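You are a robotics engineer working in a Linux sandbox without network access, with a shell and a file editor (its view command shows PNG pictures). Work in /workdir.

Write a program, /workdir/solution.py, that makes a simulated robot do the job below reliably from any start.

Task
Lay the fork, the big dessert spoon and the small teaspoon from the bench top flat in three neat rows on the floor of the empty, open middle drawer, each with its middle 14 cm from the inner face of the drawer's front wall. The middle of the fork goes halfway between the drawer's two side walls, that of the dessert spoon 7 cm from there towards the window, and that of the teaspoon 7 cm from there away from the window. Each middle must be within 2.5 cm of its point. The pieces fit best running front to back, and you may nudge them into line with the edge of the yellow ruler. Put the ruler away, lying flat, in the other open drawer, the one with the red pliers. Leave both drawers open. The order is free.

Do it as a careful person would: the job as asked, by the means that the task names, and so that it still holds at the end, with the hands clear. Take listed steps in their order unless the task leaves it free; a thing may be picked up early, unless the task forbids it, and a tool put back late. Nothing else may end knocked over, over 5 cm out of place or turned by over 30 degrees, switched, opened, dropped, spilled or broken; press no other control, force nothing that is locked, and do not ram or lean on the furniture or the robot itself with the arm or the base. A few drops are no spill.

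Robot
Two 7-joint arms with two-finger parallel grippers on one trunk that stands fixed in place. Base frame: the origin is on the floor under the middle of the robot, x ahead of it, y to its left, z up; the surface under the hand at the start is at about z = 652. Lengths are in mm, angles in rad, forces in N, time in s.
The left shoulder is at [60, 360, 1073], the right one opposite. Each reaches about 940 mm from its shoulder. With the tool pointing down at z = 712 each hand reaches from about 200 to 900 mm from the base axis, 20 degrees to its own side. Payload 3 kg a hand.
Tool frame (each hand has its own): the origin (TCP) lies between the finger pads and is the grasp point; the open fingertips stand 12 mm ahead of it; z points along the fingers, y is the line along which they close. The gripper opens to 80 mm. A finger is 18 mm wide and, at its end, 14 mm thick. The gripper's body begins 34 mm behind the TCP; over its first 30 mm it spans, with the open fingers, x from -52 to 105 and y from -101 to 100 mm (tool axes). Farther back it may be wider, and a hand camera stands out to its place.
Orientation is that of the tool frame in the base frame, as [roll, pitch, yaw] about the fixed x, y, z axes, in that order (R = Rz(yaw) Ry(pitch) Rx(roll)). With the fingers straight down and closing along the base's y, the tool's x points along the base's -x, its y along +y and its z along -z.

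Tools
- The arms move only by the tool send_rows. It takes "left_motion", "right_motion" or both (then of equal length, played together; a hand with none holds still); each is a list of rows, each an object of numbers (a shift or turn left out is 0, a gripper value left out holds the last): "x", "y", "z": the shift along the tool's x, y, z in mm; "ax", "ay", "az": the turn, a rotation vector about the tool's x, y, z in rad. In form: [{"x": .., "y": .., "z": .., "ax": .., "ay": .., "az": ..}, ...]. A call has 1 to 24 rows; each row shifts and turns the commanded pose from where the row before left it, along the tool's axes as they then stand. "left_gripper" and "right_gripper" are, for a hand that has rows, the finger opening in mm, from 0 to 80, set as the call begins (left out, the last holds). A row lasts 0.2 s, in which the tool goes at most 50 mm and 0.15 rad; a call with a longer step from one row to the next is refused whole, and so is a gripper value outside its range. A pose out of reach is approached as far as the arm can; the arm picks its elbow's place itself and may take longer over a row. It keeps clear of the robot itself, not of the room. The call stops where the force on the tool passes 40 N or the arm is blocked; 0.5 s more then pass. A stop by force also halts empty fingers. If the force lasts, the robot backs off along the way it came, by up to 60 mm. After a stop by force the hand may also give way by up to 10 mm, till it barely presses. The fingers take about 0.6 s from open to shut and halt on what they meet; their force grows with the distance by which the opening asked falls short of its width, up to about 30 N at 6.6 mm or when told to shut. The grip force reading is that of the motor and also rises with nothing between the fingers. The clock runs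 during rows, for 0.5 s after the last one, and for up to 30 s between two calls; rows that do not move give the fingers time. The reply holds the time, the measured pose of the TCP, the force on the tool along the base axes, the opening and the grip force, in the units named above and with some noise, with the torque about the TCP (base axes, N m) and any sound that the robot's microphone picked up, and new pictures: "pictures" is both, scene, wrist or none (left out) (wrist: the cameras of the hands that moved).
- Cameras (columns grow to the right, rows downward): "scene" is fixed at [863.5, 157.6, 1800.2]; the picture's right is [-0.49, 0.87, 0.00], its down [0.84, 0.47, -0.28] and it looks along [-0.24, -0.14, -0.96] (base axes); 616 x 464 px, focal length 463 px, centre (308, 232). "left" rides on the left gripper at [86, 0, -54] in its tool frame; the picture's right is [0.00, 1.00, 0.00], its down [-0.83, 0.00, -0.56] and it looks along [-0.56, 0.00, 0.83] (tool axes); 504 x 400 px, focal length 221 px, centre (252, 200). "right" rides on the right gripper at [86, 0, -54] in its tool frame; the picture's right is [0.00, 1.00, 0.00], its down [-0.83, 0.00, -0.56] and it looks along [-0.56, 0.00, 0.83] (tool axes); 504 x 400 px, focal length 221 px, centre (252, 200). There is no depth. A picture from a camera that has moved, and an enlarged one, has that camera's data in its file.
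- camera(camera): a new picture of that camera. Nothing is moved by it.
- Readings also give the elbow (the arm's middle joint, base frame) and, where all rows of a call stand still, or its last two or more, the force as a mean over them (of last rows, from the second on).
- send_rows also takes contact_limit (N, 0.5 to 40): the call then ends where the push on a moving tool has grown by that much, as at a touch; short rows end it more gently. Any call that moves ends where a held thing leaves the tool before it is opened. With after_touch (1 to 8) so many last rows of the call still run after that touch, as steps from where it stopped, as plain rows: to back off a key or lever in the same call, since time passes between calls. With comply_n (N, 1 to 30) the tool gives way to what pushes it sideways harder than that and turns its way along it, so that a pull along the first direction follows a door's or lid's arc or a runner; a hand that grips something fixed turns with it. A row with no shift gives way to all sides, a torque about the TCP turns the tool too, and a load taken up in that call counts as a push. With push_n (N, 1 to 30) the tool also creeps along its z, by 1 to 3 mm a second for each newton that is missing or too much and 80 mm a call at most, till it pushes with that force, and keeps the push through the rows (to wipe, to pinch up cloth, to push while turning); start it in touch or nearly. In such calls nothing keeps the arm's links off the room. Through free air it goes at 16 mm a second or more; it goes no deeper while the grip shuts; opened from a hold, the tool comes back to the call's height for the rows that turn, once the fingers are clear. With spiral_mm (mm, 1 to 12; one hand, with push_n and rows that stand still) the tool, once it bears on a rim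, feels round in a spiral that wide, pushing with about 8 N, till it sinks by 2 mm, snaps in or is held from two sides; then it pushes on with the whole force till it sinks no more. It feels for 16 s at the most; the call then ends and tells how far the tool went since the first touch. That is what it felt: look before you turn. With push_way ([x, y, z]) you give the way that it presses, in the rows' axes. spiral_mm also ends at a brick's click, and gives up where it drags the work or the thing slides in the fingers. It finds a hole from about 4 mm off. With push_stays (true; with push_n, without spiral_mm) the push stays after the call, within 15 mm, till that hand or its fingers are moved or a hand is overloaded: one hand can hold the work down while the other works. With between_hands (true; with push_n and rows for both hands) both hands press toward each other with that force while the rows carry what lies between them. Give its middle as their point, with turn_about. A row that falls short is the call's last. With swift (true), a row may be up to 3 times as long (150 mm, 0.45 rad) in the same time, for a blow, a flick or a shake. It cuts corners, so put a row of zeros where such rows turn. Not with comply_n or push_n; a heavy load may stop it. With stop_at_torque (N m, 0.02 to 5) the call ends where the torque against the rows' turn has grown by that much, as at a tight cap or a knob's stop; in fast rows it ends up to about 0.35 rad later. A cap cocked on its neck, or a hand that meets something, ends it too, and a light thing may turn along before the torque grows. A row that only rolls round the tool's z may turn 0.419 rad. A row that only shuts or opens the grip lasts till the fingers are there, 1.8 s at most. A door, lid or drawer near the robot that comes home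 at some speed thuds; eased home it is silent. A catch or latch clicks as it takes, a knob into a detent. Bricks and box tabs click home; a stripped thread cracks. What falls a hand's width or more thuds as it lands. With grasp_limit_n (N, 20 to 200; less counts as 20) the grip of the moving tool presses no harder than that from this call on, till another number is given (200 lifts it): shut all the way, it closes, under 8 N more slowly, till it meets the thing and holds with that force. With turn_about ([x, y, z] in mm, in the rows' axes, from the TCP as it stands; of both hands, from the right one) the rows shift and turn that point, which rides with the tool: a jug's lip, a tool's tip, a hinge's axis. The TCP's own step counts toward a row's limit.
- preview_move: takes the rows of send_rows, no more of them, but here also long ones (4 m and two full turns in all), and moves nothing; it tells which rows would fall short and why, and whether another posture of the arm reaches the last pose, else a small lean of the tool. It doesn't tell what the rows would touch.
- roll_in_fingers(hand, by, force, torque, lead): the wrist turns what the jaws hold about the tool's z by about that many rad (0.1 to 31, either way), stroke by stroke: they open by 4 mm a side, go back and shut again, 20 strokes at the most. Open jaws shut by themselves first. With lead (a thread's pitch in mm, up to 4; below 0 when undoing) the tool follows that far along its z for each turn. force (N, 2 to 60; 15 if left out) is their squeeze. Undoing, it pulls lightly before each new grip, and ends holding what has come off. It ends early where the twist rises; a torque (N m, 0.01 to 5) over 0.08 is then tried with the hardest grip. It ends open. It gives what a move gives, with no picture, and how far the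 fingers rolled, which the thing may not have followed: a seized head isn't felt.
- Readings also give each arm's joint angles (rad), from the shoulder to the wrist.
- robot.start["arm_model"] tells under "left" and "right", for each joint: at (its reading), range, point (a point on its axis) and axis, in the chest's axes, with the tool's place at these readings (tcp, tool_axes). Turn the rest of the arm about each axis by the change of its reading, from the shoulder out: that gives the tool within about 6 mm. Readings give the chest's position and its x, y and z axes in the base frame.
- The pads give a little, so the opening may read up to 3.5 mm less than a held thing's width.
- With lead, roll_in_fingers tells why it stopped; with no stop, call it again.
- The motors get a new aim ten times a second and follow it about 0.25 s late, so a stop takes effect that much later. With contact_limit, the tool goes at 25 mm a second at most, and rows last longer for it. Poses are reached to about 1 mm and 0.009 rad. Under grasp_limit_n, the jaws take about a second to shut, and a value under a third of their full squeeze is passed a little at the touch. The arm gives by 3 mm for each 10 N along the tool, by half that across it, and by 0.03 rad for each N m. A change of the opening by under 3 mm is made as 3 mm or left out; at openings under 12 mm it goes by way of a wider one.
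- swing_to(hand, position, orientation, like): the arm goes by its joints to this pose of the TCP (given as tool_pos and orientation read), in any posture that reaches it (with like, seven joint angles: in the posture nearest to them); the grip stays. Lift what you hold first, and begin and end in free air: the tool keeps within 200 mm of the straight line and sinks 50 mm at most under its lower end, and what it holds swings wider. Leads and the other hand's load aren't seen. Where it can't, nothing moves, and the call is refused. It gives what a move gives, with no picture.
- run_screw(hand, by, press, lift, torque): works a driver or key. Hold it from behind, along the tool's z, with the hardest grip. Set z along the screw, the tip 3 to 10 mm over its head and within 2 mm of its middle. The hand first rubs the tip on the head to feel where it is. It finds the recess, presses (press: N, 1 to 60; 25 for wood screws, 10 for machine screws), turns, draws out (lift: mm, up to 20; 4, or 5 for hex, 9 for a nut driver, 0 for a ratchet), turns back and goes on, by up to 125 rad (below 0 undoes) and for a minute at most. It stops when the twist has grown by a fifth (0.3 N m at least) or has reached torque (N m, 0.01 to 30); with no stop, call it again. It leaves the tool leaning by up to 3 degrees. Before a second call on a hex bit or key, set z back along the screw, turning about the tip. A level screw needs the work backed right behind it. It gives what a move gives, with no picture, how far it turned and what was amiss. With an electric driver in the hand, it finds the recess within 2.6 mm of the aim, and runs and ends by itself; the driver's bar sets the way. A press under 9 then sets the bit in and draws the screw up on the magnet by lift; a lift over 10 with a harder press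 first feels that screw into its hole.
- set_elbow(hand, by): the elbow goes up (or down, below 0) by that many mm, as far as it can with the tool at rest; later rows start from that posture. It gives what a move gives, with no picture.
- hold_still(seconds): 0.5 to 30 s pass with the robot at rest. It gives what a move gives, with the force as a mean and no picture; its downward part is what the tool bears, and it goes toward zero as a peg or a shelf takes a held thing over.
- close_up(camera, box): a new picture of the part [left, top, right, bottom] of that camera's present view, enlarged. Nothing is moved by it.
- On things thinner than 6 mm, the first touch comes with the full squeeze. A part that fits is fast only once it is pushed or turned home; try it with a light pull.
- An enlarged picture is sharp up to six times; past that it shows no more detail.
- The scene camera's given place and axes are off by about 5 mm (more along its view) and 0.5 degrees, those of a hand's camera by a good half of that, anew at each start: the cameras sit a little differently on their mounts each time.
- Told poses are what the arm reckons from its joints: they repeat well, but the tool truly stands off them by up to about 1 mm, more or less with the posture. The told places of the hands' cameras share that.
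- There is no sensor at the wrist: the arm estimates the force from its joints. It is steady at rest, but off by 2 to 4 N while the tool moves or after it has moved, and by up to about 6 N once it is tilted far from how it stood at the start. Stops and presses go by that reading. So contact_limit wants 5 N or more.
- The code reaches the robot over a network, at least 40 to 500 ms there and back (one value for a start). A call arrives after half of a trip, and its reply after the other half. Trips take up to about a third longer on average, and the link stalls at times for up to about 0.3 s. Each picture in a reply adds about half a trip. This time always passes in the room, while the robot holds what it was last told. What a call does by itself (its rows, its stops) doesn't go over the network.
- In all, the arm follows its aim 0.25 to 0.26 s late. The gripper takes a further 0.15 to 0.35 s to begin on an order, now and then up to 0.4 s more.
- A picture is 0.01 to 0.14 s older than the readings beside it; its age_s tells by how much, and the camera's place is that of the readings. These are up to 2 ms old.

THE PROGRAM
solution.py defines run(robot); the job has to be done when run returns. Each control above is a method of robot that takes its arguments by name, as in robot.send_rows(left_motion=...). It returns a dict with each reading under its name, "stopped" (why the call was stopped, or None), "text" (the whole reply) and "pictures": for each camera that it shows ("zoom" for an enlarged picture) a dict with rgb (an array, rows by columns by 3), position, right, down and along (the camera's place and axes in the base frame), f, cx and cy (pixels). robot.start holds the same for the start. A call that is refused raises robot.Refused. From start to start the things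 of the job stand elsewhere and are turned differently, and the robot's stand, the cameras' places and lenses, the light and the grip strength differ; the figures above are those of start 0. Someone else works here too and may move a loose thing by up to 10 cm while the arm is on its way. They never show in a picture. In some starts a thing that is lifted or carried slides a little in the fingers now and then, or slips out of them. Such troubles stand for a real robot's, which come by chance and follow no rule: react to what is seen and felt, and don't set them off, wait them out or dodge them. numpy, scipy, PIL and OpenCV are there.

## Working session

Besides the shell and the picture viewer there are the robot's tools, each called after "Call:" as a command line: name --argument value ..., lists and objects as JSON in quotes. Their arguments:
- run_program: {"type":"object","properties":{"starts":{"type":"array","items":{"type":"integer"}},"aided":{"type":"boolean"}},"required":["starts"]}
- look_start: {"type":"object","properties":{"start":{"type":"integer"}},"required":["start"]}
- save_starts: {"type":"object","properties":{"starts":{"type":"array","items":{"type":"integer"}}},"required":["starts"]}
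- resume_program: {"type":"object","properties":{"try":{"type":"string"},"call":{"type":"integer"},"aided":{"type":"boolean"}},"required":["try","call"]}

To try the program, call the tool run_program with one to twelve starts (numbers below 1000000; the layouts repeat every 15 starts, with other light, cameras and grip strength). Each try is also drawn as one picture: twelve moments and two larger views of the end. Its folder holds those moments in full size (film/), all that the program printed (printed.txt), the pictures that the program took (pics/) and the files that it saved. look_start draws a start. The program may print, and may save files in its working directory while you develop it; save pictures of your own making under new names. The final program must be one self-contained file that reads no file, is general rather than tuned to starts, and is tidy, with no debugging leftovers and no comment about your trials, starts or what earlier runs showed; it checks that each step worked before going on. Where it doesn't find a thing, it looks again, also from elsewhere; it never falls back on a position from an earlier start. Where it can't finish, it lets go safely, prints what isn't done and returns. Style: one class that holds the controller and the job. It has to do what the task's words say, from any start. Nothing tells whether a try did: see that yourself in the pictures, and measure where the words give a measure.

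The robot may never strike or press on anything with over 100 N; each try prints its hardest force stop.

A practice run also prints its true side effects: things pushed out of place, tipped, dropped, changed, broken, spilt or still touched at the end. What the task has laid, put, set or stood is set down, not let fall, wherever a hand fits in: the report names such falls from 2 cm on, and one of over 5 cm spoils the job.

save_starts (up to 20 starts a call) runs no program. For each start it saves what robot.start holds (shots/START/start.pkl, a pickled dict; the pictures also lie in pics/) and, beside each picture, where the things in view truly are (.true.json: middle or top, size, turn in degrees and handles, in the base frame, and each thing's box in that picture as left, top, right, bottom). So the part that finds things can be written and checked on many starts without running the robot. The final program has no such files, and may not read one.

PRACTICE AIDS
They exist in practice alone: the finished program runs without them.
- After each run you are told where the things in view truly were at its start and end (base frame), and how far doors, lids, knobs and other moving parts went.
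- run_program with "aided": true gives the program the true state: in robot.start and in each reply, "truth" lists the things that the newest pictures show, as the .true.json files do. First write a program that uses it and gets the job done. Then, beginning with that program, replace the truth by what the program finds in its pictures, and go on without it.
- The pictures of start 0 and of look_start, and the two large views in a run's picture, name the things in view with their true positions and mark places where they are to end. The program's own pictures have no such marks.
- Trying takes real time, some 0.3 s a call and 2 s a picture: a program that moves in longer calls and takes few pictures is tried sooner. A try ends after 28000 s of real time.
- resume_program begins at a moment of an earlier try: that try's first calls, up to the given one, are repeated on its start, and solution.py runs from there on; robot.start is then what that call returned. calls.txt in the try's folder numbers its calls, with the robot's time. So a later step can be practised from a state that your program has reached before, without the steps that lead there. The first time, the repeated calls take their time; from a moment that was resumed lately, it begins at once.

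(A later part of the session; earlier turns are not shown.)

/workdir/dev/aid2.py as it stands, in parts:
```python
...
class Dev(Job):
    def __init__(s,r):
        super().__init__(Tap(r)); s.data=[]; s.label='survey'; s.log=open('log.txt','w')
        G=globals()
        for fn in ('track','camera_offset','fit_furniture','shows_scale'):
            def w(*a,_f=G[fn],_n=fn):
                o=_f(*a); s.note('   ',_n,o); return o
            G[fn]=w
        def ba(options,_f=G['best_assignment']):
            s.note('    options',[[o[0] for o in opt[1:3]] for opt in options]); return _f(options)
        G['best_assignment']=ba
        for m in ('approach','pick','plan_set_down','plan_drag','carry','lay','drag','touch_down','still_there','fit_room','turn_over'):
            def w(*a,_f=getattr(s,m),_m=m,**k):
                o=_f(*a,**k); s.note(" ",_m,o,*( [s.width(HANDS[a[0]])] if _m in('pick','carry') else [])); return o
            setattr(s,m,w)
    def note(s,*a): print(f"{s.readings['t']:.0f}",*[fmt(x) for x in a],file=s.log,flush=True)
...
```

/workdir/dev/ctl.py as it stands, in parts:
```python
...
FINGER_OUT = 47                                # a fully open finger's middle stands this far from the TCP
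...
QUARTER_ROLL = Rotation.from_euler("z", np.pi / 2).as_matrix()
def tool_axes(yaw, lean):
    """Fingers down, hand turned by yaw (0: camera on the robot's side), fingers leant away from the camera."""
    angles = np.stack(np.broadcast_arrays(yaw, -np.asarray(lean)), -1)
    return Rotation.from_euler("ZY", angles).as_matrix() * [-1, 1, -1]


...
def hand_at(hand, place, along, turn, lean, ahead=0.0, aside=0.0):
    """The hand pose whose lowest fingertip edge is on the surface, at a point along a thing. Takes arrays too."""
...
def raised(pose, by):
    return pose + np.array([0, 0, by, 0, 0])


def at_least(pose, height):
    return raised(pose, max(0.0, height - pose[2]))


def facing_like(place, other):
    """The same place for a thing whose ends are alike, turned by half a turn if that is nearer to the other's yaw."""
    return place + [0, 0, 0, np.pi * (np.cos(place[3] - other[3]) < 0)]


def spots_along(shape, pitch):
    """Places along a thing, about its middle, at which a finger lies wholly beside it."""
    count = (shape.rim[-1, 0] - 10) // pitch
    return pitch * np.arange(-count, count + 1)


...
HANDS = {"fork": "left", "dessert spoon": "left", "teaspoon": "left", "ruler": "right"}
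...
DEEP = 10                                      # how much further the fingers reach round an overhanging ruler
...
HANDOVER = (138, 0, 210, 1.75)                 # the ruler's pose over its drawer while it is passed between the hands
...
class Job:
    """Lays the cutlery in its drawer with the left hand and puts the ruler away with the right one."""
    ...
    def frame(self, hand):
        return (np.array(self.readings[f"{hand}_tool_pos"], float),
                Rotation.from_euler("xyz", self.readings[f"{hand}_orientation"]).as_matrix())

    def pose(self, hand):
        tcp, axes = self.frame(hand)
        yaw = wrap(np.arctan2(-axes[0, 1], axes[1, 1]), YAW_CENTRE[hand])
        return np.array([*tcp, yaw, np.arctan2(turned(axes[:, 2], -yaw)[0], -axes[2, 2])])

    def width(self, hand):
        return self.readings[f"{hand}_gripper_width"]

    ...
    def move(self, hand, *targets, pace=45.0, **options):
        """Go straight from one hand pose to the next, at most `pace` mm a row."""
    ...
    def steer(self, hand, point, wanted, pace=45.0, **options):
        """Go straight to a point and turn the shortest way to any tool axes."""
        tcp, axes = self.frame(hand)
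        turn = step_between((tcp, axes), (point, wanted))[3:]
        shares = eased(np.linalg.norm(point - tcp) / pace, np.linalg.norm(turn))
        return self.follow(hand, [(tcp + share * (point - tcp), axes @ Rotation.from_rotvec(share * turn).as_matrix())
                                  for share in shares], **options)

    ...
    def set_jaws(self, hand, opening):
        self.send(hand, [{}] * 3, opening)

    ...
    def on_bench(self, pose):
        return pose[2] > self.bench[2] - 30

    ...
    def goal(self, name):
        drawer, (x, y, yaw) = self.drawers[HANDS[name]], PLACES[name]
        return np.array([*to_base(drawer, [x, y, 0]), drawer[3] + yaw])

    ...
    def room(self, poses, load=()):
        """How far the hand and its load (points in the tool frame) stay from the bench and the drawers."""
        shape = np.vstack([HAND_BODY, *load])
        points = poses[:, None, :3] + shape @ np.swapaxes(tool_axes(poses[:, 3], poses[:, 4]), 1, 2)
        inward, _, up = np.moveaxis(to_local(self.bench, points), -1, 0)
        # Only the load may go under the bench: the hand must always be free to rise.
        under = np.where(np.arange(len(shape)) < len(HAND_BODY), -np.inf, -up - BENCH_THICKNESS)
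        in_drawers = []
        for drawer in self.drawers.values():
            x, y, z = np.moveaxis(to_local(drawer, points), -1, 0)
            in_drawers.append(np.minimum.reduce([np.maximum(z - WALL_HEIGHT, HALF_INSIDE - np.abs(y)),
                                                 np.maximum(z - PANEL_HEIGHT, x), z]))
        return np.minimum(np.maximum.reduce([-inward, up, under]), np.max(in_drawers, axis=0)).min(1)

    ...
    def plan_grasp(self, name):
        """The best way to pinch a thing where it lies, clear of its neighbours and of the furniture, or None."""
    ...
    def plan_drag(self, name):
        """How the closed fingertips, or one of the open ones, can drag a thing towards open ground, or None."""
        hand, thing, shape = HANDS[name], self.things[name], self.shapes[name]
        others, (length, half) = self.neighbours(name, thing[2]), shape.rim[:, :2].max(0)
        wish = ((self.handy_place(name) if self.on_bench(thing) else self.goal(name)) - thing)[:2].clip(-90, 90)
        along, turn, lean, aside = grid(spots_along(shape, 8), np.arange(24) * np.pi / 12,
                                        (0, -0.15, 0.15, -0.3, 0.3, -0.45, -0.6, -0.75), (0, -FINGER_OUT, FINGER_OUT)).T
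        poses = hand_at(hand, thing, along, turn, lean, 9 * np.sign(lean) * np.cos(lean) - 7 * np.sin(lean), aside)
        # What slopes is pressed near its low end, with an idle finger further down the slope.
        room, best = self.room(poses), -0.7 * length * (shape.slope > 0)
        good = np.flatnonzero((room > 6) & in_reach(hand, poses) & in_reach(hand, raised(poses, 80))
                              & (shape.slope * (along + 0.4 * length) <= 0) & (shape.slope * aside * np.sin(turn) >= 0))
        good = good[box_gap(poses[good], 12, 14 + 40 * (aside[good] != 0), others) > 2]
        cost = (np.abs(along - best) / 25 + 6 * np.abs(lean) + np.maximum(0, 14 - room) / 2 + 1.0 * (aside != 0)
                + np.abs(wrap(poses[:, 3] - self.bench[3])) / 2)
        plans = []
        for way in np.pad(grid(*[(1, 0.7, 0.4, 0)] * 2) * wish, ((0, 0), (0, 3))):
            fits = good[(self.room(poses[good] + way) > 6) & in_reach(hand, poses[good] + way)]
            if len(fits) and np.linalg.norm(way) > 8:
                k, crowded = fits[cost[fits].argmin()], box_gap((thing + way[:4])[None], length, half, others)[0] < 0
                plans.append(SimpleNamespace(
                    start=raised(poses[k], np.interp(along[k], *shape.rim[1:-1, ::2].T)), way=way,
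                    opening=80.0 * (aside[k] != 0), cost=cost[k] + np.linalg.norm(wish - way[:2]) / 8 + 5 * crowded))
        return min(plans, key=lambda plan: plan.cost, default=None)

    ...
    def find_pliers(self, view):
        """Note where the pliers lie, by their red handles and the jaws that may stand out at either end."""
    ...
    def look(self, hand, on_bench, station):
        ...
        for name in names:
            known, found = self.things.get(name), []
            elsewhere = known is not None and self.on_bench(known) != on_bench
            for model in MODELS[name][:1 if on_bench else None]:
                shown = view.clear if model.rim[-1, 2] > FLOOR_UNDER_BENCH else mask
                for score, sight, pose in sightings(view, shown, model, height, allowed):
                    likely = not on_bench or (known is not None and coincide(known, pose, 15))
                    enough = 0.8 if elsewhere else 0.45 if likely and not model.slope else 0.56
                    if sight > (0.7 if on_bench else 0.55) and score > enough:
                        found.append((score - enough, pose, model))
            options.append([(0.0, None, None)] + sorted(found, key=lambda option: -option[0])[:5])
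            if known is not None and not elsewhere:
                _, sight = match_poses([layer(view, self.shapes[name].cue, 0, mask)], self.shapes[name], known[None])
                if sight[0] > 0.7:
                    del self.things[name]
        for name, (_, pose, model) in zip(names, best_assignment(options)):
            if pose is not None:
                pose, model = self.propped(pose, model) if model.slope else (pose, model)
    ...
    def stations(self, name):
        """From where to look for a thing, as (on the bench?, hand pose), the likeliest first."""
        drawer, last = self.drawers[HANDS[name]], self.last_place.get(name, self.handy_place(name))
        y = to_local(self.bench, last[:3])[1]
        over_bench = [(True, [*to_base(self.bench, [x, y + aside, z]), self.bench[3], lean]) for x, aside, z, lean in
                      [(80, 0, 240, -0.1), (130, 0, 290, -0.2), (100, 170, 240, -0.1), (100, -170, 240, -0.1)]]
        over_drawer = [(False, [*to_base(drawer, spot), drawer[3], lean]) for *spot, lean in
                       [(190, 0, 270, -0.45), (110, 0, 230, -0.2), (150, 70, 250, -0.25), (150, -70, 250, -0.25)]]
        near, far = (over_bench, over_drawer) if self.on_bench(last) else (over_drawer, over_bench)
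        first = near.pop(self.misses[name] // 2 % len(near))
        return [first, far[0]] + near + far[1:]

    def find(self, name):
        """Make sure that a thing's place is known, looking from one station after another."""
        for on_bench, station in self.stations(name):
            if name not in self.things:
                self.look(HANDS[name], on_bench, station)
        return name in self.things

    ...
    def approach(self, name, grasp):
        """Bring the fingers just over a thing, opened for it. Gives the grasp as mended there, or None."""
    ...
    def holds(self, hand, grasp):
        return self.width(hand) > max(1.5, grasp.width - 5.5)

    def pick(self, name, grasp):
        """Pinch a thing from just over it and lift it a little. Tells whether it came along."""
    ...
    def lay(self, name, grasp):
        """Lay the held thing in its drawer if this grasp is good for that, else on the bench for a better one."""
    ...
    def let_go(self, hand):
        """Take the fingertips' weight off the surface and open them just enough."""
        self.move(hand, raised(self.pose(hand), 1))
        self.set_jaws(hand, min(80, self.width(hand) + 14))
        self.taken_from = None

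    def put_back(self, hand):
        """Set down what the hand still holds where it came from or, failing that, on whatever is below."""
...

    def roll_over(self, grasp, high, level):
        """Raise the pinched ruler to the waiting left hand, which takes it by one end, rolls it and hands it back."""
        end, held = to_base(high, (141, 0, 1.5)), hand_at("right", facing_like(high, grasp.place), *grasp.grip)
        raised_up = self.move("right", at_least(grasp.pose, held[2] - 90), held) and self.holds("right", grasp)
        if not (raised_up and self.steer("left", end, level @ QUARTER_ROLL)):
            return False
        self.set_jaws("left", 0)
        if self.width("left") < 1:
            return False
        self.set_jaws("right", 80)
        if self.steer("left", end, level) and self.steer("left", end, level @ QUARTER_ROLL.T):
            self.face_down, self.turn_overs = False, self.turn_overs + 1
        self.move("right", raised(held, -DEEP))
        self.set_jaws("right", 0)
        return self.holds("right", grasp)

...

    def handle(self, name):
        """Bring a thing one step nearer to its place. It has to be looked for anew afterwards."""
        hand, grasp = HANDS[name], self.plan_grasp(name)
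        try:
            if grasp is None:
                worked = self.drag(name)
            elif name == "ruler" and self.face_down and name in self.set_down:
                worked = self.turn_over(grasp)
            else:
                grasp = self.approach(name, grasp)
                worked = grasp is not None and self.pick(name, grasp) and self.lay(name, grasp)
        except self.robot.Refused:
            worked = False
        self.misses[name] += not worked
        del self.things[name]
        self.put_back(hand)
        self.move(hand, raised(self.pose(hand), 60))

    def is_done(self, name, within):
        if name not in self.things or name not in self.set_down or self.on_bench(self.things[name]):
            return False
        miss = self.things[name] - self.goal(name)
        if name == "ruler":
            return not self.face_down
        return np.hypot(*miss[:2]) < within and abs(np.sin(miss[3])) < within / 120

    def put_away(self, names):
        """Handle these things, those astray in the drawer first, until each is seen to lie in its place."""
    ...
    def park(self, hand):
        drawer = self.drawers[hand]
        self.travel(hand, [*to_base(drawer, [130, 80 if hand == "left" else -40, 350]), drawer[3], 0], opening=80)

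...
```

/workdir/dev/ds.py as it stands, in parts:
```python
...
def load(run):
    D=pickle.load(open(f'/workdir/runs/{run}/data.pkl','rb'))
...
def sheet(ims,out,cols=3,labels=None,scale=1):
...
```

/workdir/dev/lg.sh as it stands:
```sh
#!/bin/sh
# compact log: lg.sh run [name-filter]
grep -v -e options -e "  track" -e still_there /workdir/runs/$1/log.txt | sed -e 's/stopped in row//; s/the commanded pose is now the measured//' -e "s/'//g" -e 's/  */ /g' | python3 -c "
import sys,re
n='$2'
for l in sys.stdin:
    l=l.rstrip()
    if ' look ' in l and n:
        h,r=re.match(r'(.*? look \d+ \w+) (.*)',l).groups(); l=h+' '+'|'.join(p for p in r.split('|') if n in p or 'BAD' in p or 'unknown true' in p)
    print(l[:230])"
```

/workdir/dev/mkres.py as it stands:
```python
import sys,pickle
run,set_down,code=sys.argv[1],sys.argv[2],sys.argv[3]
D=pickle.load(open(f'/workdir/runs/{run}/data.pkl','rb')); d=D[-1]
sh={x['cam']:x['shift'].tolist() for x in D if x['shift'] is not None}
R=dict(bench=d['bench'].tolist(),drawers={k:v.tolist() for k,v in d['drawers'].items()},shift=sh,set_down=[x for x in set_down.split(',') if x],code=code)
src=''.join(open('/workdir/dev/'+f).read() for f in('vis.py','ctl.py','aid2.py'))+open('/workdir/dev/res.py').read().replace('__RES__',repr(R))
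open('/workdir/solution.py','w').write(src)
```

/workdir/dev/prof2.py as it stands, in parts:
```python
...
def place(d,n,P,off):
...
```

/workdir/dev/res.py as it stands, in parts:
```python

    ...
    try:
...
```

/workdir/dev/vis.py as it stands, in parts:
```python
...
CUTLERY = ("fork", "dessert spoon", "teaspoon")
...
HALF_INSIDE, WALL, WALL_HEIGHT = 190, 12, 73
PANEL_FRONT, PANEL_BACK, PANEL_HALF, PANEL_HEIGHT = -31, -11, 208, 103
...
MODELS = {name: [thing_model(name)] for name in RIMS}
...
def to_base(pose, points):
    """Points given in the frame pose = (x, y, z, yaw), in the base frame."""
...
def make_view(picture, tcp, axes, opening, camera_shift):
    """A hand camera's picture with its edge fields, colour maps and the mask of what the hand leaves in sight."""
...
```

```bash
cd /workdir/dev && python - <<'EOF'
c=open('ctl.py').read()
def rep(a,b):
    global c
    assert c.count(a)==1,(c.count(a),a)
    c=c.replace(a,b)
rep('''                    if sight > (0.7 if on_bench else 0.55) and score > enough:
''','''                    if sight > (0.7 if on_bench else 0.55) and score > max(enough, 0.73 * (model.slope > 0)):
''')
rep('''        near, far = (over_bench, over_drawer) if self.on_bench(last) else (over_drawer, over_bench)
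''','''        # Every fourth miss, the other surface comes first, in case the thing was mistaken for something else.
        bench_first = self.on_bench(last) != (self.misses[name] % 4 == 3)
        near, far = (over_bench, over_drawer) if bench_first else (over_drawer, over_bench)
''')
open('ctl.py','w').write(c)
EOF
awk 'length>120{print FILENAME": "FNR": "length}' vis.py ctl.py
python mkres.py 014_start21 "fork,dessert spoon,teaspoon" "j.misses['ruler']=1; j.last_place['ruler']=j.goal('ruler'); j.put_away(['ruler']); j.park('right')"
```

```text
(no output)
```

Call:
resume_program --try "014_start21" --call 101 --aided true

```text
start 21: the program ran to its end; ended at 354 s after 89 calls; force stops 0; side effects: ruler tipped; ruler was dropped, not set down; ruler was let fall 19 cm into its place; picture: runs/027_start21/film.png
truly, at the start (base frame, mm): fork middle [761.0, 176.0, 811.0], turned -10.0 degrees; silverware drawer inside top [540.0, 200.0, 652.0], turned -90.0 degrees; dessert spoon middle [802.0, 282.0, 809.0], turned 15.0 degrees; teaspoon middle [753.0, 95.0, 807.0], turned -20.0 degrees; ruler middle [708.0, -231.0, 801.0], turned -90.0 degrees; tool drawer inside top [540.0, -265.0, 652.0], turned -90.0 degrees; punch lever middle [925.0, -460.0, 1048.0], turned to -0.0 degrees (shut 0.0, open 80.0); punch pin middle [900.0, -460.0, 873.0], slid to 0.0 (shut 0.0, open 16.0); silverware drawer middle [525.0, 200.0, 674.0], slid to 330.0 (shut 0.0, open 330.0); tool drawer middle [525.0, -265.0, 674.0], slid to 330.0 (shut 0.0, open 330.0)
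truly, at the end (base frame, mm): fork middle [527.0, 197.0, 663.0], turned 0.0 degrees; silverware drawer inside top [540.0, 200.0, 652.0], turned -90.0 degrees; dessert spoon middle [525.0, 266.0, 661.0], turned -1.0 degrees; teaspoon middle [524.0, 127.0, 659.0], turned 3.0 degrees; ruler middle [422.0, -294.0, 663.0], turned -88.0 degrees; tool drawer inside top [540.0, -265.0, 652.0], turned -90.0 degrees; wall lamp switch middle [520.0, -605.0, 1125.0], turned to 25.0 degrees (shut -25.0, open 25.0); tool drawer middle [525.0, -265.0, 674.0], slid to 330.0 (shut 0.0, open 330.0); silverware drawer middle [525.0, 200.0, 674.0], slid to 330.0 (shut 0.0, open 330.0); pliers middle [437.0, -172.0, 660.0], turned -86.0 degrees; punch pin middle [900.0, -460.0, 873.0], slid to 0.0 (shut 0.0, open 16.0)
truly, parts that move: punch lever turns from 0 (shut) to 80 (open) degrees: -0 at the start, -0 to -0 on the way, -0 at the end; punch pin slides from 0 (shut) to 16 (open) mm: 0 at the start, 0 to 0 on the way, 0 at the end; silverware drawer slides from 0 (shut) to 330 (open) mm: 330 at the start, 330 to 330 on the way, 330 at the end; tool drawer slides from 0 (shut) to 330 (open) mm: 330 at the start, 330 to 330 on the way, 330 at the end; wall lamp switch turns from -25 (shut) to 25 (open) degrees: 25 at the start, 25 to 25 on the way, 25 at the end
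not done ruler
```

```bash
cd /workdir && dev/lg.sh $(ls runs | tail -1) | grep -v steer | cut -c1-200 | head -50
```

```text
175 look 0 drawer ruler: [ 593.48 -201.3 652.5 1.55] 0.2612862302548324 err 0 0 -1d t165 BAD |
175 ===== ruler
175 plan_drag {start: [596.75, -281.39, 688.82, -0.02, 0.3], way: [-74.73, -67.94, 0.0, 0.0, 0.0], opening: 0.0, cost: 3.17}
190 touch_down 2.48
194 MISS [521.0, -348.9, 671.5, -0.03, 0.3] [522.02, -349.34, 691.3, -0.02, 0.3]
194 drag False
196 look 1 drawer ruler: [ 564.95 -225.65 652.5 -1.57] err 25 -29 0d t165 BAD |
196 ===== ruler
196 plan_drag {start: [564.95, -225.65, 667.8, -0.0, 0.0], way: [-46.2, -43.59, 0.0, 0.0, 0.0], opening: 0.0, cost: 0.0}
209 touch_down -0.1
212 drag True
215 look 2 drawer ruler: [ 520.57 -271.05 652.5 1.57] err 1 -2 0d t180 |
215 ===== ruler
226 low 3 ruler: [ 522.32 -271.06 652.5 1.58] err 1 -1 0d t180
228 approach {place: [522.32, -271.06, 652.5, 1.58], grip: [0.0, 0.0, 0.0], pose: [522.32, -271.06, 664.8, 1.58, 0.0], opening: 58.0, width: 34.0, rise: 0.0, firm: False, lift: 32.0}
232 touch_down -0.1
235 pick True 33.0
235 plan_set_down [518.75, -269.24, 652.4, 1.57]
236 carry True 33.0
240 touch_down -0.2
242 lay True
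247 shows_scale False
247 look 4 drawer ruler: [ 517.02 -268.85 652.4 1.57] err 1 -2 -0d t180 |
247 ===== ruler
263 low 5 ruler: [ 519.27 -268.86 652.4 1.57] err 1 0 -0d t180
265 approach {place: [519.27, -268.86, 652.4, 1.57], grip: [-4.0, 0.0, 0.0], pose: [519.26, -272.86, 664.7, 1.57, 0.0], opening: 58.0, width: 34.0, rise: 0.0, firm: False, lift: 32.0}
269 touch_down -0.2
272 pick True 33.0
275 STOP 1 (right hand): the held thing left the tool; [480.1, -60.5, 864.7, -1.93, 1.57]
277 PUT_BACK 0.0
287 turn_over False
292 look 6 bench ruler: unknown true [422.0, -294.0, 663.0] |
295 look 7 drawer ruler: [ 416.9 -290.37 652.2 -1.52] err -4 -5 1d t177 |
295 ===== ruler
295 plan_drag None
295 drag False
301 look 8 drawer ruler: [ 419.07 -291.92 652.2 1.62] err -2 -3 1d t177 |
301 ===== ruler
301 plan_drag None
301 drag False
306 look 9 drawer ruler: [ 418.97 -291.51 652.2 -1.53] err -3 -3 0d t177 |
306 ===== ruler
306 plan_drag None
306 drag False
313 look 10 drawer ruler: [ 419.39 -290.25 652.2 1.61] err -4 -2 0d t177 |
313 ===== ruler
313 plan_drag None
313 drag False
320 look 11 bench ruler: unknown true [422.0, -294.0, 663.0] |
322 look 12 drawer ruler: [ 416.89 -290.38 652.2 1.62] err -4 -5 1d t177 |
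```

```bash
cd /workdir/dev && cat > tp.py <<'EOF'
exec(open('vis.py').read()); exec(open('ctl.py').read())
from ds import *
np.set_printoptions(precision=2,suppress=True,linewidth=200)
D=load('027_start21'); d=D[7]
cv2.imwrite('/tmp/sheet.png',cv2.resize(d['pic']['rgb'],None,fx=1.4,fy=1.4)[...,::-1])
j=Job(SimpleNamespace(start={})); j.bench=d['bench']; j.drawers=d['drawers']
v=make_view(d['pic'],*d['pose']['right'],d['shift']); j.find_pliers(v); print(j.pliers.min(0),j.pliers.max(0),j.drawers['right'],j.bench)
j.shapes={n:MODELS[n][0] for n in HANDS}
for x in (18,25,32,40,50,60,80,100,110):
    row=[]
    for y in (-25,0,25):
        j.things={'ruler':np.array([*to_base(j.drawers['right'],[x,y,0]),np.pi/2])}
        g=j.plan_grasp('ruler'); p=j.plan_drag('ruler')
        row.append(('G' if g else '-')+(f' {p.start} {p.way[:2]} {p.opening}' if p else ' None'))
    print(x,*row,sep=' | ')
EOF
python tp.py
```

```text
[ 384.99 -237.9   662.2 ] [498.32 -29.85 662.2 ] [ 380.75 -269.5   652.2     0.  ] [649.89  -0.   800.2    0.  ]
18 | - None | - None | - None
25 | - None | - None | - None
32 | - None | - None | - None
40 | - None | - None | - None
50 | - [ 438.08 -247.7   669.61    2.88    0.3 ] [61.57 25.16] 80.0 | - [ 438.03 -238.7   669.61    2.88    0.3 ] [61.6   0.16] 80.0 | - [ 437.99 -237.7   669.61    2.88    0.3 ] [ 61.63 -24.84] 80.0
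60 | - [ 452.96 -248.99  667.5     2.88    0.  ] [77.95 25.14] 80.0 | - [ 435.7  -269.39  669.61    3.14    0.3 ] [78.    0.14] 0.0 | - [ 435.65 -244.39  669.61    3.14    0.3 ] [ 78.05 -24.86] 0.0
80 | - [ 460.79 -294.35  667.5     2.88    0.  ] [57.95 25.11] 0.0 | - [ 460.75 -269.35  667.5     2.88    0.  ] [58.    0.11] 0.0 | - [ 460.7  -244.35  667.5     2.88    0.  ] [ 58.05 -24.89] 0.0
100 | G [ 504.29 -335.02  667.5     0.52    0.  ] [37.95 25.07] 80.0 | G [ 504.25 -310.02  667.5     0.52    0.  ] [38.    0.07] 80.0 | G [ 504.2  -285.02  667.5     0.52    0.  ] [ 38.05 -24.93] 80.0
110 | G [ 490.79 -294.3   667.5     0.79    0.  ] [27.95 25.05] 0.0 | G [ 490.75 -269.3   667.5     0.79    0.  ] [28.    0.05] 0.0 | G [ 490.7  -252.3   667.5     0.79    0.  ] [ 28.05 -24.95] 0.0
```

View /tmp/sheet.png

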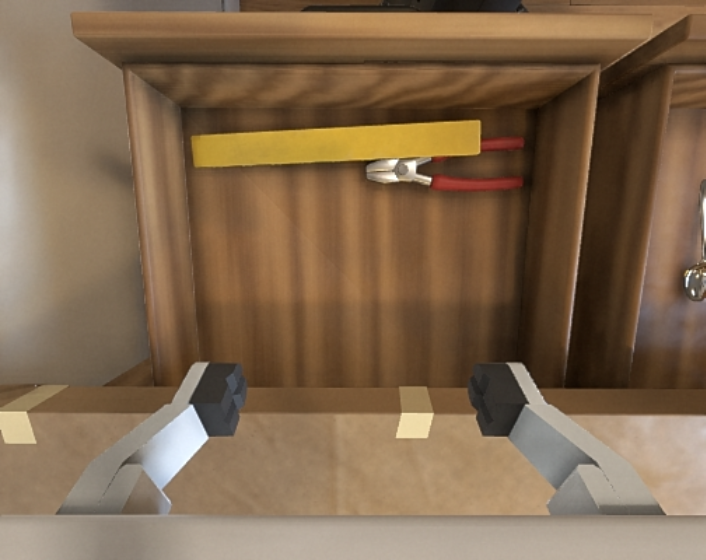

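```bash
cd /workdir/dev && cp ctl.py ctl_v5.py && python - <<'EOF'
c=open('ctl.py').read()
def rep(a,b):
    global c
    assert c.count(a)==1,(c.count(a),a)
    c=c.replace(a,b)
rep('''            in_drawers.append(np.minimum.reduce([np.maximum(z - WALL_HEIGHT, HALF_INSIDE - np.abs(y)),
                                                 np.maximum(z - PANEL_HEIGHT, x), z]))
''','''            in_drawers.append(np.minimum.reduce([np.maximum(z - WALL_HEIGHT, np.minimum(x, HALF_INSIDE - np.abs(y))),
                                                 np.maximum(z - PANEL_HEIGHT, x - PANEL_BACK), z]))
''')
rep('''                                        (0, -0.15, 0.15, -0.3, 0.3, -0.45, -0.6, -0.75), (0, -FINGER_OUT, FINGER_OUT)).T
''','''                                        0.15 * np.arange(-7, 3), (0, -FINGER_OUT, FINGER_OUT)).T
''')
old=c[c.index('    def roll_over(self'):c.index('    def handle(self')]
new='''    def ruler_held_at(self, grasp, x, y, z, yaw, lean=0.0):
        """The right hand's pose with the pinched ruler at this place over its drawer."""
        drawer, (along, flip, _) = self.drawers["right"], grasp.grip
        yaw += drawer[3] + np.pi * (np.cos(yaw + drawer[3] - grasp.place[3]) < 0)
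        return hand_at("right", [*to_base(drawer, [x, y, z]), yaw], along, flip, lean)

    def deepen(self, grasp):
        """Rest the pinched ruler with one end up on the side wall, and take it deeper between the fingers."""
        rest, over_floor = (self.ruler_held_at(grasp, 138, y, 37, np.pi / 2, 0.25) for y in (56, 10))
        if not self.move("right", raised(over_floor, 8), raised(rest, 8), rest, pace=20):
            return False
        self.set_jaws("right", grasp.opening)
        self.move("right", raised(rest, -DEEP))
        self.set_jaws("right", 0)
        return self.holds("right", grasp)

    def roll_over(self, grasp, end, level):
        """Raise the ruler to the waiting left hand, which takes it by one end, rolls it and hands it back."""
        held = raised(self.ruler_held_at(grasp, *HANDOVER), -DEEP)
        if not (self.move("right", held) and self.steer("left", end, level @ QUARTER_ROLL)):
            return False
        self.set_jaws("left", 0)
        if self.width("left") < 1:
            return False
        self.set_jaws("right", 80)
        if self.steer("left", end, level) and self.steer("left", end, level @ QUARTER_ROLL.T):
            self.face_down, self.turn_overs = False, self.turn_overs + 1
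        self.set_jaws("right", 0)
        return self.holds("right", grasp)

    def turn_over(self, grasp):
        """Lay the ruler printed side up again, with the left hand's help."""
        drawer = self.drawers["right"]
        high = np.array([*to_base(drawer, HANDOVER[:3]), drawer[3] + HANDOVER[3]])
        end, waiting, above = to_base(high, [(141, 0, 1.5), (220, 0, 1.5), (220, 0, 60)])
        level = tool_axes(high[3], -np.pi / 2)
        ready = all(self.steer("left", point, level @ QUARTER_ROLL, opening=80) for point in (above, waiting))
        grasp = self.approach("ruler", grasp) if ready else None
        worked = (grasp is not None and self.pick("ruler", grasp) and self.deepen(grasp)
                  and self.roll_over(grasp, end, level))
        self.set_jaws("left", 80)
        self.steer("left", waiting, self.frame("left")[1])
        worked = worked and self.lay("ruler", grasp)
        self.put_back("right")
        self.steer("left", above, level)
        self.park("left")
        return worked

'''
c=c.replace(old,new)
old=c[c.index('def facing_like('):c.index('def spots_along(')]
c=c.replace(old,'')
open('ctl.py','w').write(c)
a=open('aid2.py').read().replace("'turn_over'):","'turn_over','deepen'):"); open('aid2.py','w').write(a)
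EOF
awk 'length>120{print FILENAME": "FNR": "length}' vis.py ctl.py; python tp.py | cut -c1-200 | head -6; grep -n " 29[0-9]\.. s" ../runs/027_start21/calls.txt
python mkres.py 027_start21 "fork,dessert spoon,teaspoon" "j.misses['ruler']=1; j.last_place['ruler']=j.goal('ruler'); j.pliers=np.array(to_base(j.drawers['right'],grid((45,70),np.arange(30,240,10),[10]))); j.put_away(['ruler']); j.park('right')"
```

```text
[ 384.99 -237.9   662.2 ] [498.32 -29.85 662.2 ] [ 380.75 -269.5   652.2     0.  ] [649.89  -0.   800.2    0.  ]
18 | - None | - None | - None
25 | - None | - None | - None
32 | - None | - None | - None
40 | - None | - None | - None
50 | - [ 449.82 -250.85  668.71    2.88   -0.15] [87.95 25.16] 80.0 | - [ 449.78 -241.85  668.71    2.88   -0.15] [88.    0.16] 80.0 | - [ 449.73 -240.85  668.71    2.88   -0.15] [ 88.05 -24.84] 80.0
158:158 292.0 s send_rows
159:159 292.1 s camera
160:160 294.6 s send_rows
161:161 294.7 s camera
162:162 299.2 s send_rows
```

```bash
cd /workdir/dev && python - <<'EOF'
c=open('ctl.py').read()
def rep(a,b):
    global c
    assert c.count(a)==1,(c.count(a),a)
    c=c.replace(a,b)
rep('''        poses = hand_at(hand, thing, along, turn, lean, 9 * np.sign(lean) * np.cos(lean) - 7 * np.sin(lean), aside)
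''','''        line = thing + (name == "ruler") * np.r_[9 * wish / max(np.linalg.norm(wish), 1), 0, 0]
        poses = hand_at(hand, line, along, turn, lean, 9 * np.sign(lean) * np.cos(lean) - 7 * np.sin(lean), aside)
''')
rep("good = np.flatnonzero((room > 6) &","good = np.flatnonzero((room > 3) &")
rep("0.15 * np.arange(-7, 3)","0.15 * np.arange(-6, 3)")
open('ctl.py','w').write(c)
EOF
python tp.py | cut -c1-200 | head -7
python mkres.py 027_start21 "fork,dessert spoon,teaspoon" "j.misses['ruler']=1; j.last_place['ruler']=j.goal('ruler'); j.put_away(['ruler']); j.park('right')"
```

```text
[ 384.99 -237.9   662.2 ] [498.32 -29.85 662.2 ] [ 380.75 -269.5   652.2     0.  ] [649.89  -0.   800.2    0.  ]
18 | - None | - None | - None
25 | - None | - None | - None
32 | - None | - None | - None
40 | - [ 448.49 -248.44  668.71    2.88   -0.15] [90.   25.18] 80.0 | - [ 448.78 -241.85  668.71    2.88   -0.15] [90.    0.18] 80.0 | - [ 424.33 -246.82  669.61    3.14    0.3 ] [ 90.   -24.82] 0.0
50 | - [ 446.55 -291.93  668.71    3.14   -0.15] [87.95 25.16] 0.0 | - [ 446.85 -269.39  668.71    3.14   -0.15] [88.    0.16] 0.0 | - [ 446.47 -246.85  668.71    3.14   -0.15] [ 88.05 -24.84] 0.0
60 | - [ 449.36 -291.62  667.5     3.14    0.  ] [77.95 25.14] 0.0 | - [ 449.75 -269.37  667.5     3.14    0.  ] [78.    0.14] 0.0 | - [ 449.28 -247.12  667.5     3.14    0.  ] [ 78.05 -24.86] 0.0
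```

Call:
resume_program --try "027_start21" --call 159 --aided true

```text
start 21: the program ran to its end; ended at 409 s after 55 calls; force stops 0; side effects: ruler was dropped, not set down; ruler was let fall 24 cm into its place; picture: runs/028_start21/film.png
truly, at the start (base frame, mm): fork middle [761.0, 176.0, 811.0], turned -10.0 degrees; silverware drawer inside top [540.0, 200.0, 652.0], turned -90.0 degrees; dessert spoon middle [802.0, 282.0, 809.0], turned 15.0 degrees; teaspoon middle [753.0, 95.0, 807.0], turned -20.0 degrees; ruler middle [708.0, -231.0, 801.0], turned -90.0 degrees; tool drawer inside top [540.0, -265.0, 652.0], turned -90.0 degrees; punch lever middle [925.0, -460.0, 1048.0], turned to -0.0 degrees (shut 0.0, open 80.0); punch pin middle [900.0, -460.0, 873.0], slid to 0.0 (shut 0.0, open 16.0); silverware drawer middle [525.0, 200.0, 674.0], slid to 330.0 (shut 0.0, open 330.0); tool drawer middle [525.0, -265.0, 674.0], slid to 330.0 (shut 0.0, open 330.0)
truly, at the end (base frame, mm): fork middle [527.0, 197.0, 663.0], turned 0.0 degrees; silverware drawer inside top [540.0, 200.0, 652.0], turned -90.0 degrees; dessert spoon middle [525.0, 266.0, 661.0], turned -1.0 degrees; teaspoon middle [524.0, 127.0, 659.0], turned 3.0 degrees; ruler middle [519.0, -266.0, 653.0], turned -90.0 degrees; tool drawer inside top [541.0, -265.0, 652.0], turned -90.0 degrees; wall lamp switch middle [520.0, -605.0, 1125.0], turned to 25.0 degrees (shut -25.0, open 25.0); tool drawer middle [526.0, -265.0, 674.0], slid to 329.3 (shut 0.0, open 330.0); silverware drawer middle [525.0, 200.0, 674.0], slid to 330.0 (shut 0.0, open 330.0); pliers middle [438.0, -172.0, 660.0], turned -86.0 degrees; punch pin middle [900.0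, -460.0, 873.0], slid to 0.0 (shut 0.0, open 16.0)
truly, parts that move: punch lever turns from 0 (shut) to 80 (open) degrees: -0 at the start, -0 to -0 on the way, -0 at the end; punch pin slides from 0 (shut) to 16 (open) mm: 0 at the start, 0 to 0 on the way, 0 at the end; silverware drawer slides from 0 (shut) to 330 (open) mm: 330 at the start, 330 to 330 on the way, 330 at the end; tool drawer slides from 0 (shut) to 330 (open) mm: 330 at the start, 329.3 to 330 on the way, 329.3 at the end; wall lamp switch turns from -25 (shut) to 25 (open) degrees: 25 at the start, 25 to 25 on the way, 25 at the end
```

```bash
cd /workdir && dev/lg.sh $(ls runs | tail -1) | grep -v steer | cut -c1-200 | head -50
```

```text
296 look 0 drawer ruler: [ 515.88 -269.86 652.2 1.69] err -0 -1 0d t180 |
296 ===== ruler
308 low 1 ruler: [ 517.37 -269.68 652.2 1.7 ] err -0 0 0d t180
310 approach {place: [517.37, -269.68, 652.2, 1.7], grip: [0.0, 0.0, 0.0], pose: [517.37, -269.68, 664.5, 1.7, 0.0], opening: 58.0, width: 34.0, rise: 0.0, firm: False, lift: 32.0}
314 touch_down 0.2
317 pick True 33.0
317 plan_set_down [518.75, -269.24, 652.4, 1.57]
318 carry True 33.0
322 touch_down 1.1
324 lay True
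329 shows_scale False
329 look 2 drawer ruler: [ 516.75 -269.56 652.4 -1.57] err 1 -1 0d t180 |
329 ===== ruler
345 low 3 ruler: [ 518.25 -269.55 652.4 -1.57] err 1 0 0d t180
347 approach {place: [518.25, -269.55, 652.4, -1.57], grip: [0.0, 3.14, 0.0], pose: [518.25, -269.55, 664.7, 1.57, 0.0], opening: 58.0, width: 34.0, rise: 0.0, firm: False, lift: 32.0}
351 touch_down 0.1
354 pick True 33.0
360 deepen True
380 plan_set_down [518.75, -269.24, 652.5, 4.71]
382 carry True 33.3
387 touch_down -0.3
389 lay True
398 turn_over True
403 shows_scale True
403 look 4 drawer ruler: [ 518.16 -266.96 652.5 1.56] err 1 -1 -1d t0 |
```

```bash
cd /workdir/dev && cat > /tmp/code.txt <<'EOF'
j.last_place['ruler']=j.goal('ruler'); j.find('ruler')
g=j.approach('ruler',j.plan_grasp('ruler')); j.pick('ruler',g)
j.move('right',j.ruler_held_at(g,138,0,66,np.pi/2),j.ruler_held_at(g,40,-10,66,np.pi/2))
j.let_go('right'); j.move('right',raised(j.pose('right'),100))
j.misses['ruler']=1; j.put_away(['ruler']); j.park('right')
EOF
python mkres.py 020_start35 "fork,dessert spoon,teaspoon" "$(cat /tmp/code.txt)"
```

```text
(no output)
```

Call:
resume_program --try "020_start35" --call 91 --aided true

```text
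start 35: the program ran to its end; ended at 253 s after 46 calls; force stops 0; side effects: none; picture: runs/029_start35/film.png
truly, at the start (base frame, mm): fork middle [761.0, 264.0, 811.0], turned -10.0 degrees; silverware drawer inside top [540.0, 250.0, 652.0], turned -90.0 degrees; dessert spoon middle [780.0, 350.0, 809.0], turned 15.0 degrees; teaspoon middle [788.0, 145.0, 807.0], turned -20.0 degrees; ruler middle [737.0, -169.0, 801.0], turned 136.0 degrees; tool drawer inside top [540.0, -215.0, 652.0], turned -90.0 degrees; pliers middle [437.0, -122.0, 660.0], turned -86.0 degrees; silverware drawer middle [525.0, 250.0, 674.0], slid to 330.0 (shut 0.0, open 330.0); tool drawer middle [525.0, -215.0, 674.0], slid to 330.0 (shut 0.0, open 330.0)
truly, at the end (base frame, mm): fork middle [525.0, 248.0, 663.0], turned 0.0 degrees; silverware drawer inside top [540.0, 250.0, 652.0], turned -90.0 degrees; dessert spoon middle [525.0, 318.0, 661.0], turned -1.0 degrees; teaspoon middle [523.0, 178.0, 659.0], turned 0.0 degrees; ruler middle [522.0, -216.0, 653.0], turned 88.0 degrees; tool drawer inside top [540.0, -215.0, 652.0], turned -90.0 degrees; tool drawer middle [525.0, -215.0, 674.0], slid to 330.0 (shut 0.0, open 330.0); silverware drawer middle [525.0, 250.0, 674.0], slid to 330.0 (shut 0.0, open 330.0); pliers middle [438.0, -122.0, 660.0], turned -86.0 degrees; punch pin middle [900.0, -410.0, 873.0], slid to 0.0 (shut 0.0, open 16.0); punch lever middle [925.0, -410.0, 1048.0], turned to -0.0 degrees (shut 0.0, open 80.0)
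truly, parts that move: silverware drawer slides from 0 (shut) to 330 (open) mm: 330 at the start, 330 to 330 on the way, 330 at the end; tool drawer slides from 0 (shut) to 330 (open) mm: 330 at the start, 330 to 330 on the way, 330 at the end; silver blank length turns from 0 (shut) to 75 (open) degrees: 0 at the start, 0 to 0 on the way, 0 at the end; silver blank length turns from 0 (shut) to 75 (open) degrees: 0 at the start, 0 to 0 on the way, 0 at the end; silver blank length turns from 0 (shut) to 75 (open) degrees: 0 at the start, 0 to 0 on the way, 0 at the end; silver blank length turns from 0 (shut) to 75 (open) degrees: 0 at the start, 0 to 0 on the way, 0 at the end; punch pin slides from 0 (shut) to 16 (open) mm: 0 at the start, 0 to 0 on the way, 0 at the end; punch lever turns from 0 (shut) to 80 (open) degrees: -0 at the start, -0 to -0 on the way, -0 at the end
```

```bash
cd /workdir && dev/lg.sh $(ls runs | tail -1) | grep -v steer | cut -c1-170 | tail -n +5 | head -40
```

```text
173 pick True 32.9
182 look 2 drawer ruler: [ 418.26 -215.4 651.7 1.6 ] err 5 3 1d t7 |
182 ===== ruler
182 plan_drag {start: [445.69, -194.86, 668.21, 2.91, -0.15], way: [90.0, 4.27, 0.0, 0.0, 0.0], opening: 80.0, cost: 9.59}
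200 touch_down 9.09
204 drag True
212 look 3 drawer ruler: [ 498.54 -217.66 651.7 -0.91] err 7 0 1d t5 |
212 ===== ruler
224 low 4 ruler: [ 496.37 -219.35 651.7 -0.89] err 7 3 2d t5
226 approach {place: [496.37, -219.35, 651.7, -0.89], grip: [0.0, 3.14, 0.0], pose: [496.37, -219.35, 664.0, 2.26, 0.0], opening: 58.0, width: 34.0, rise: 0.0, firm: Fals
230 touch_down 0.3
233 pick True 33.1
233 plan_set_down [521.35, -211.14, 652.0, 4.71]
235 carry True 33.1
239 touch_down -0.3
242 lay True
247 shows_scale True
247 look 5 drawer ruler: [ 520.45 -215.36 652. -1.6 ] err 1 2 1d t0 |
```

```bash
cd /workdir/dev && cat > /tmp/code.txt <<'EOF'
j.put_away(CUTLERY)
for n,x,y,z,yaw in (('teaspoon',150,10,22,0.9),('fork',45,-20,66,-1.4),('dessert spoon',150,160,38,0.1),('teaspoon',135,62,25,0.12)):
    j.note('SCENARIO',n,x,y,z,yaw)
    g=j.approach(n,j.plan_grasp(n))
    if g is None or not j.pick(n,g): continue
    d=j.drawers['left']; t=hand_at('left',[*to_base(d,[x,y,z]),d[3]+yaw],*g.grip)
    j.move('left',raised(j.pose('left'),40),at_least(t,d[2]+85),t)
    j.let_go('left'); j.move('left',raised(j.pose('left'),100))
    j.misses[n]=1; j.put_away(CUTLERY)
    j.note('RESULT',[(m,j.robot.T[m]['centre'],j.robot.T[m]['yaw'],j.robot.T[m]['tilt'],j.is_done(m,20)) for m in CUTLERY])
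j.park('left')
EOF
sed -i 's/exec(RES\[.code.\],globals(),{.j.:j})/exec(RES["code"],dict(globals(),j=j))/' res.py; grep -n exec res.py
python mkres.py 023_start40 "fork,dessert spoon,teaspoon,ruler" "$(cat /tmp/code.txt)"; tail -1 ../runs/023_start40/calls.txt
```

```text
13:        exec(RES["code"],dict(globals(),j=j))
100 178.5 s send_rows
```

Call:
resume_program --try "023_start40" --call 99 --aided true

```text
start 40: the program ran to its end; ended at 693 s after 292 calls; force stops 1, the hardest at 40 N; side effects: none; picture: runs/030_start40/film.png
truly, at the start (base frame, mm): fork middle [780.0, 130.0, 811.0], turned -10.0 degrees; silverware drawer inside top [540.0, 150.0, 652.0], turned -90.0 degrees; dessert spoon middle [798.0, 246.0, 809.0], turned 15.0 degrees; teaspoon middle [753.0, 7.0, 807.0], turned -20.0 degrees; ruler middle [755.0, -148.0, 801.0], turned 151.0 degrees; tool drawer inside top [540.0, -315.0, 652.0], turned -90.0 degrees; tool drawer middle [525.0, -315.0, 674.0], slid to 330.0 (shut 0.0, open 330.0); silverware drawer middle [525.0, 150.0, 674.0], slid to 330.0 (shut 0.0, open 330.0); pliers middle [437.0, -222.0, 660.0], turned -86.0 degrees; punch lever middle [925.0, -510.0, 1048.0], turned to -0.0 degrees (shut 0.0, open 80.0)
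truly, at the end (base frame, mm): fork middle [446.0, 133.0, 661.0], turned -78.0 degrees; silverware drawer inside top [540.0, 150.0, 652.0], turned -90.0 degrees; dessert spoon middle [523.0, 219.0, 661.0], turned 4.0 degrees; teaspoon middle [521.0, 77.0, 659.0], turned 0.0 degrees; ruler middle [518.0, -316.0, 653.0], turned 89.0 degrees; tool drawer inside top [540.0, -315.0, 652.0], turned -90.0 degrees; silverware drawer middle [525.0, 150.0, 674.0], slid to 329.8 (shut 0.0, open 330.0); tool drawer middle [525.0, -315.0, 674.0], slid to 330.0 (shut 0.0, open 330.0); pliers middle [437.0, -222.0, 660.0], turned -86.0 degrees; punch pin middle [900.0, -510.0, 873.0], slid to 0.0 (shut 0.0, open 16.0); punch lever middle [925.0, -510.0, 1048.0], turned to -0.0 degrees (shut 0.0, open 80.0)
truly, parts that move: tool drawer slides from 0 (shut) to 330 (open) mm: 330 at the start, 330 to 330 on the way, 330 at the end; silverware drawer slides from 0 (shut) to 330 (open) mm: 330 at the start, 329.8 to 330 on the way, 329.8 at the end; punch lever turns from 0 (shut) to 80 (open) degrees: -0 at the start, -0 to -0 on the way, -0 at the end; punch pin slides from 0 (shut) to 16 (open) mm: 0 at the start, 0 to 0 on the way, 0 at the end
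Traceback (most recent call last):
  File "solution.py", line 1123, in run
    exec(RES["code"],dict(globals(),j=j))
    ~~~~^^^^^^^^^^^^^^^^^^^^^^^^^^^^^^^^^
  File "<string>", line 4, in <module>
  File "solution.py", line 1074, in w
    o=_f(*a,**k); s.note(" ",_m,o,*( [s.width(HANDS[a[0]])] if _m in('pick','carry') else [])); return o
  File "solution.py", line 823, in approach
    hand, over = HANDS[name], raised(grasp.pose, max(CARRY, grasp.lift))
                                     ^^^^^^^^^^
AttributeError: 'NoneType' object has no attribute 'pose'
```

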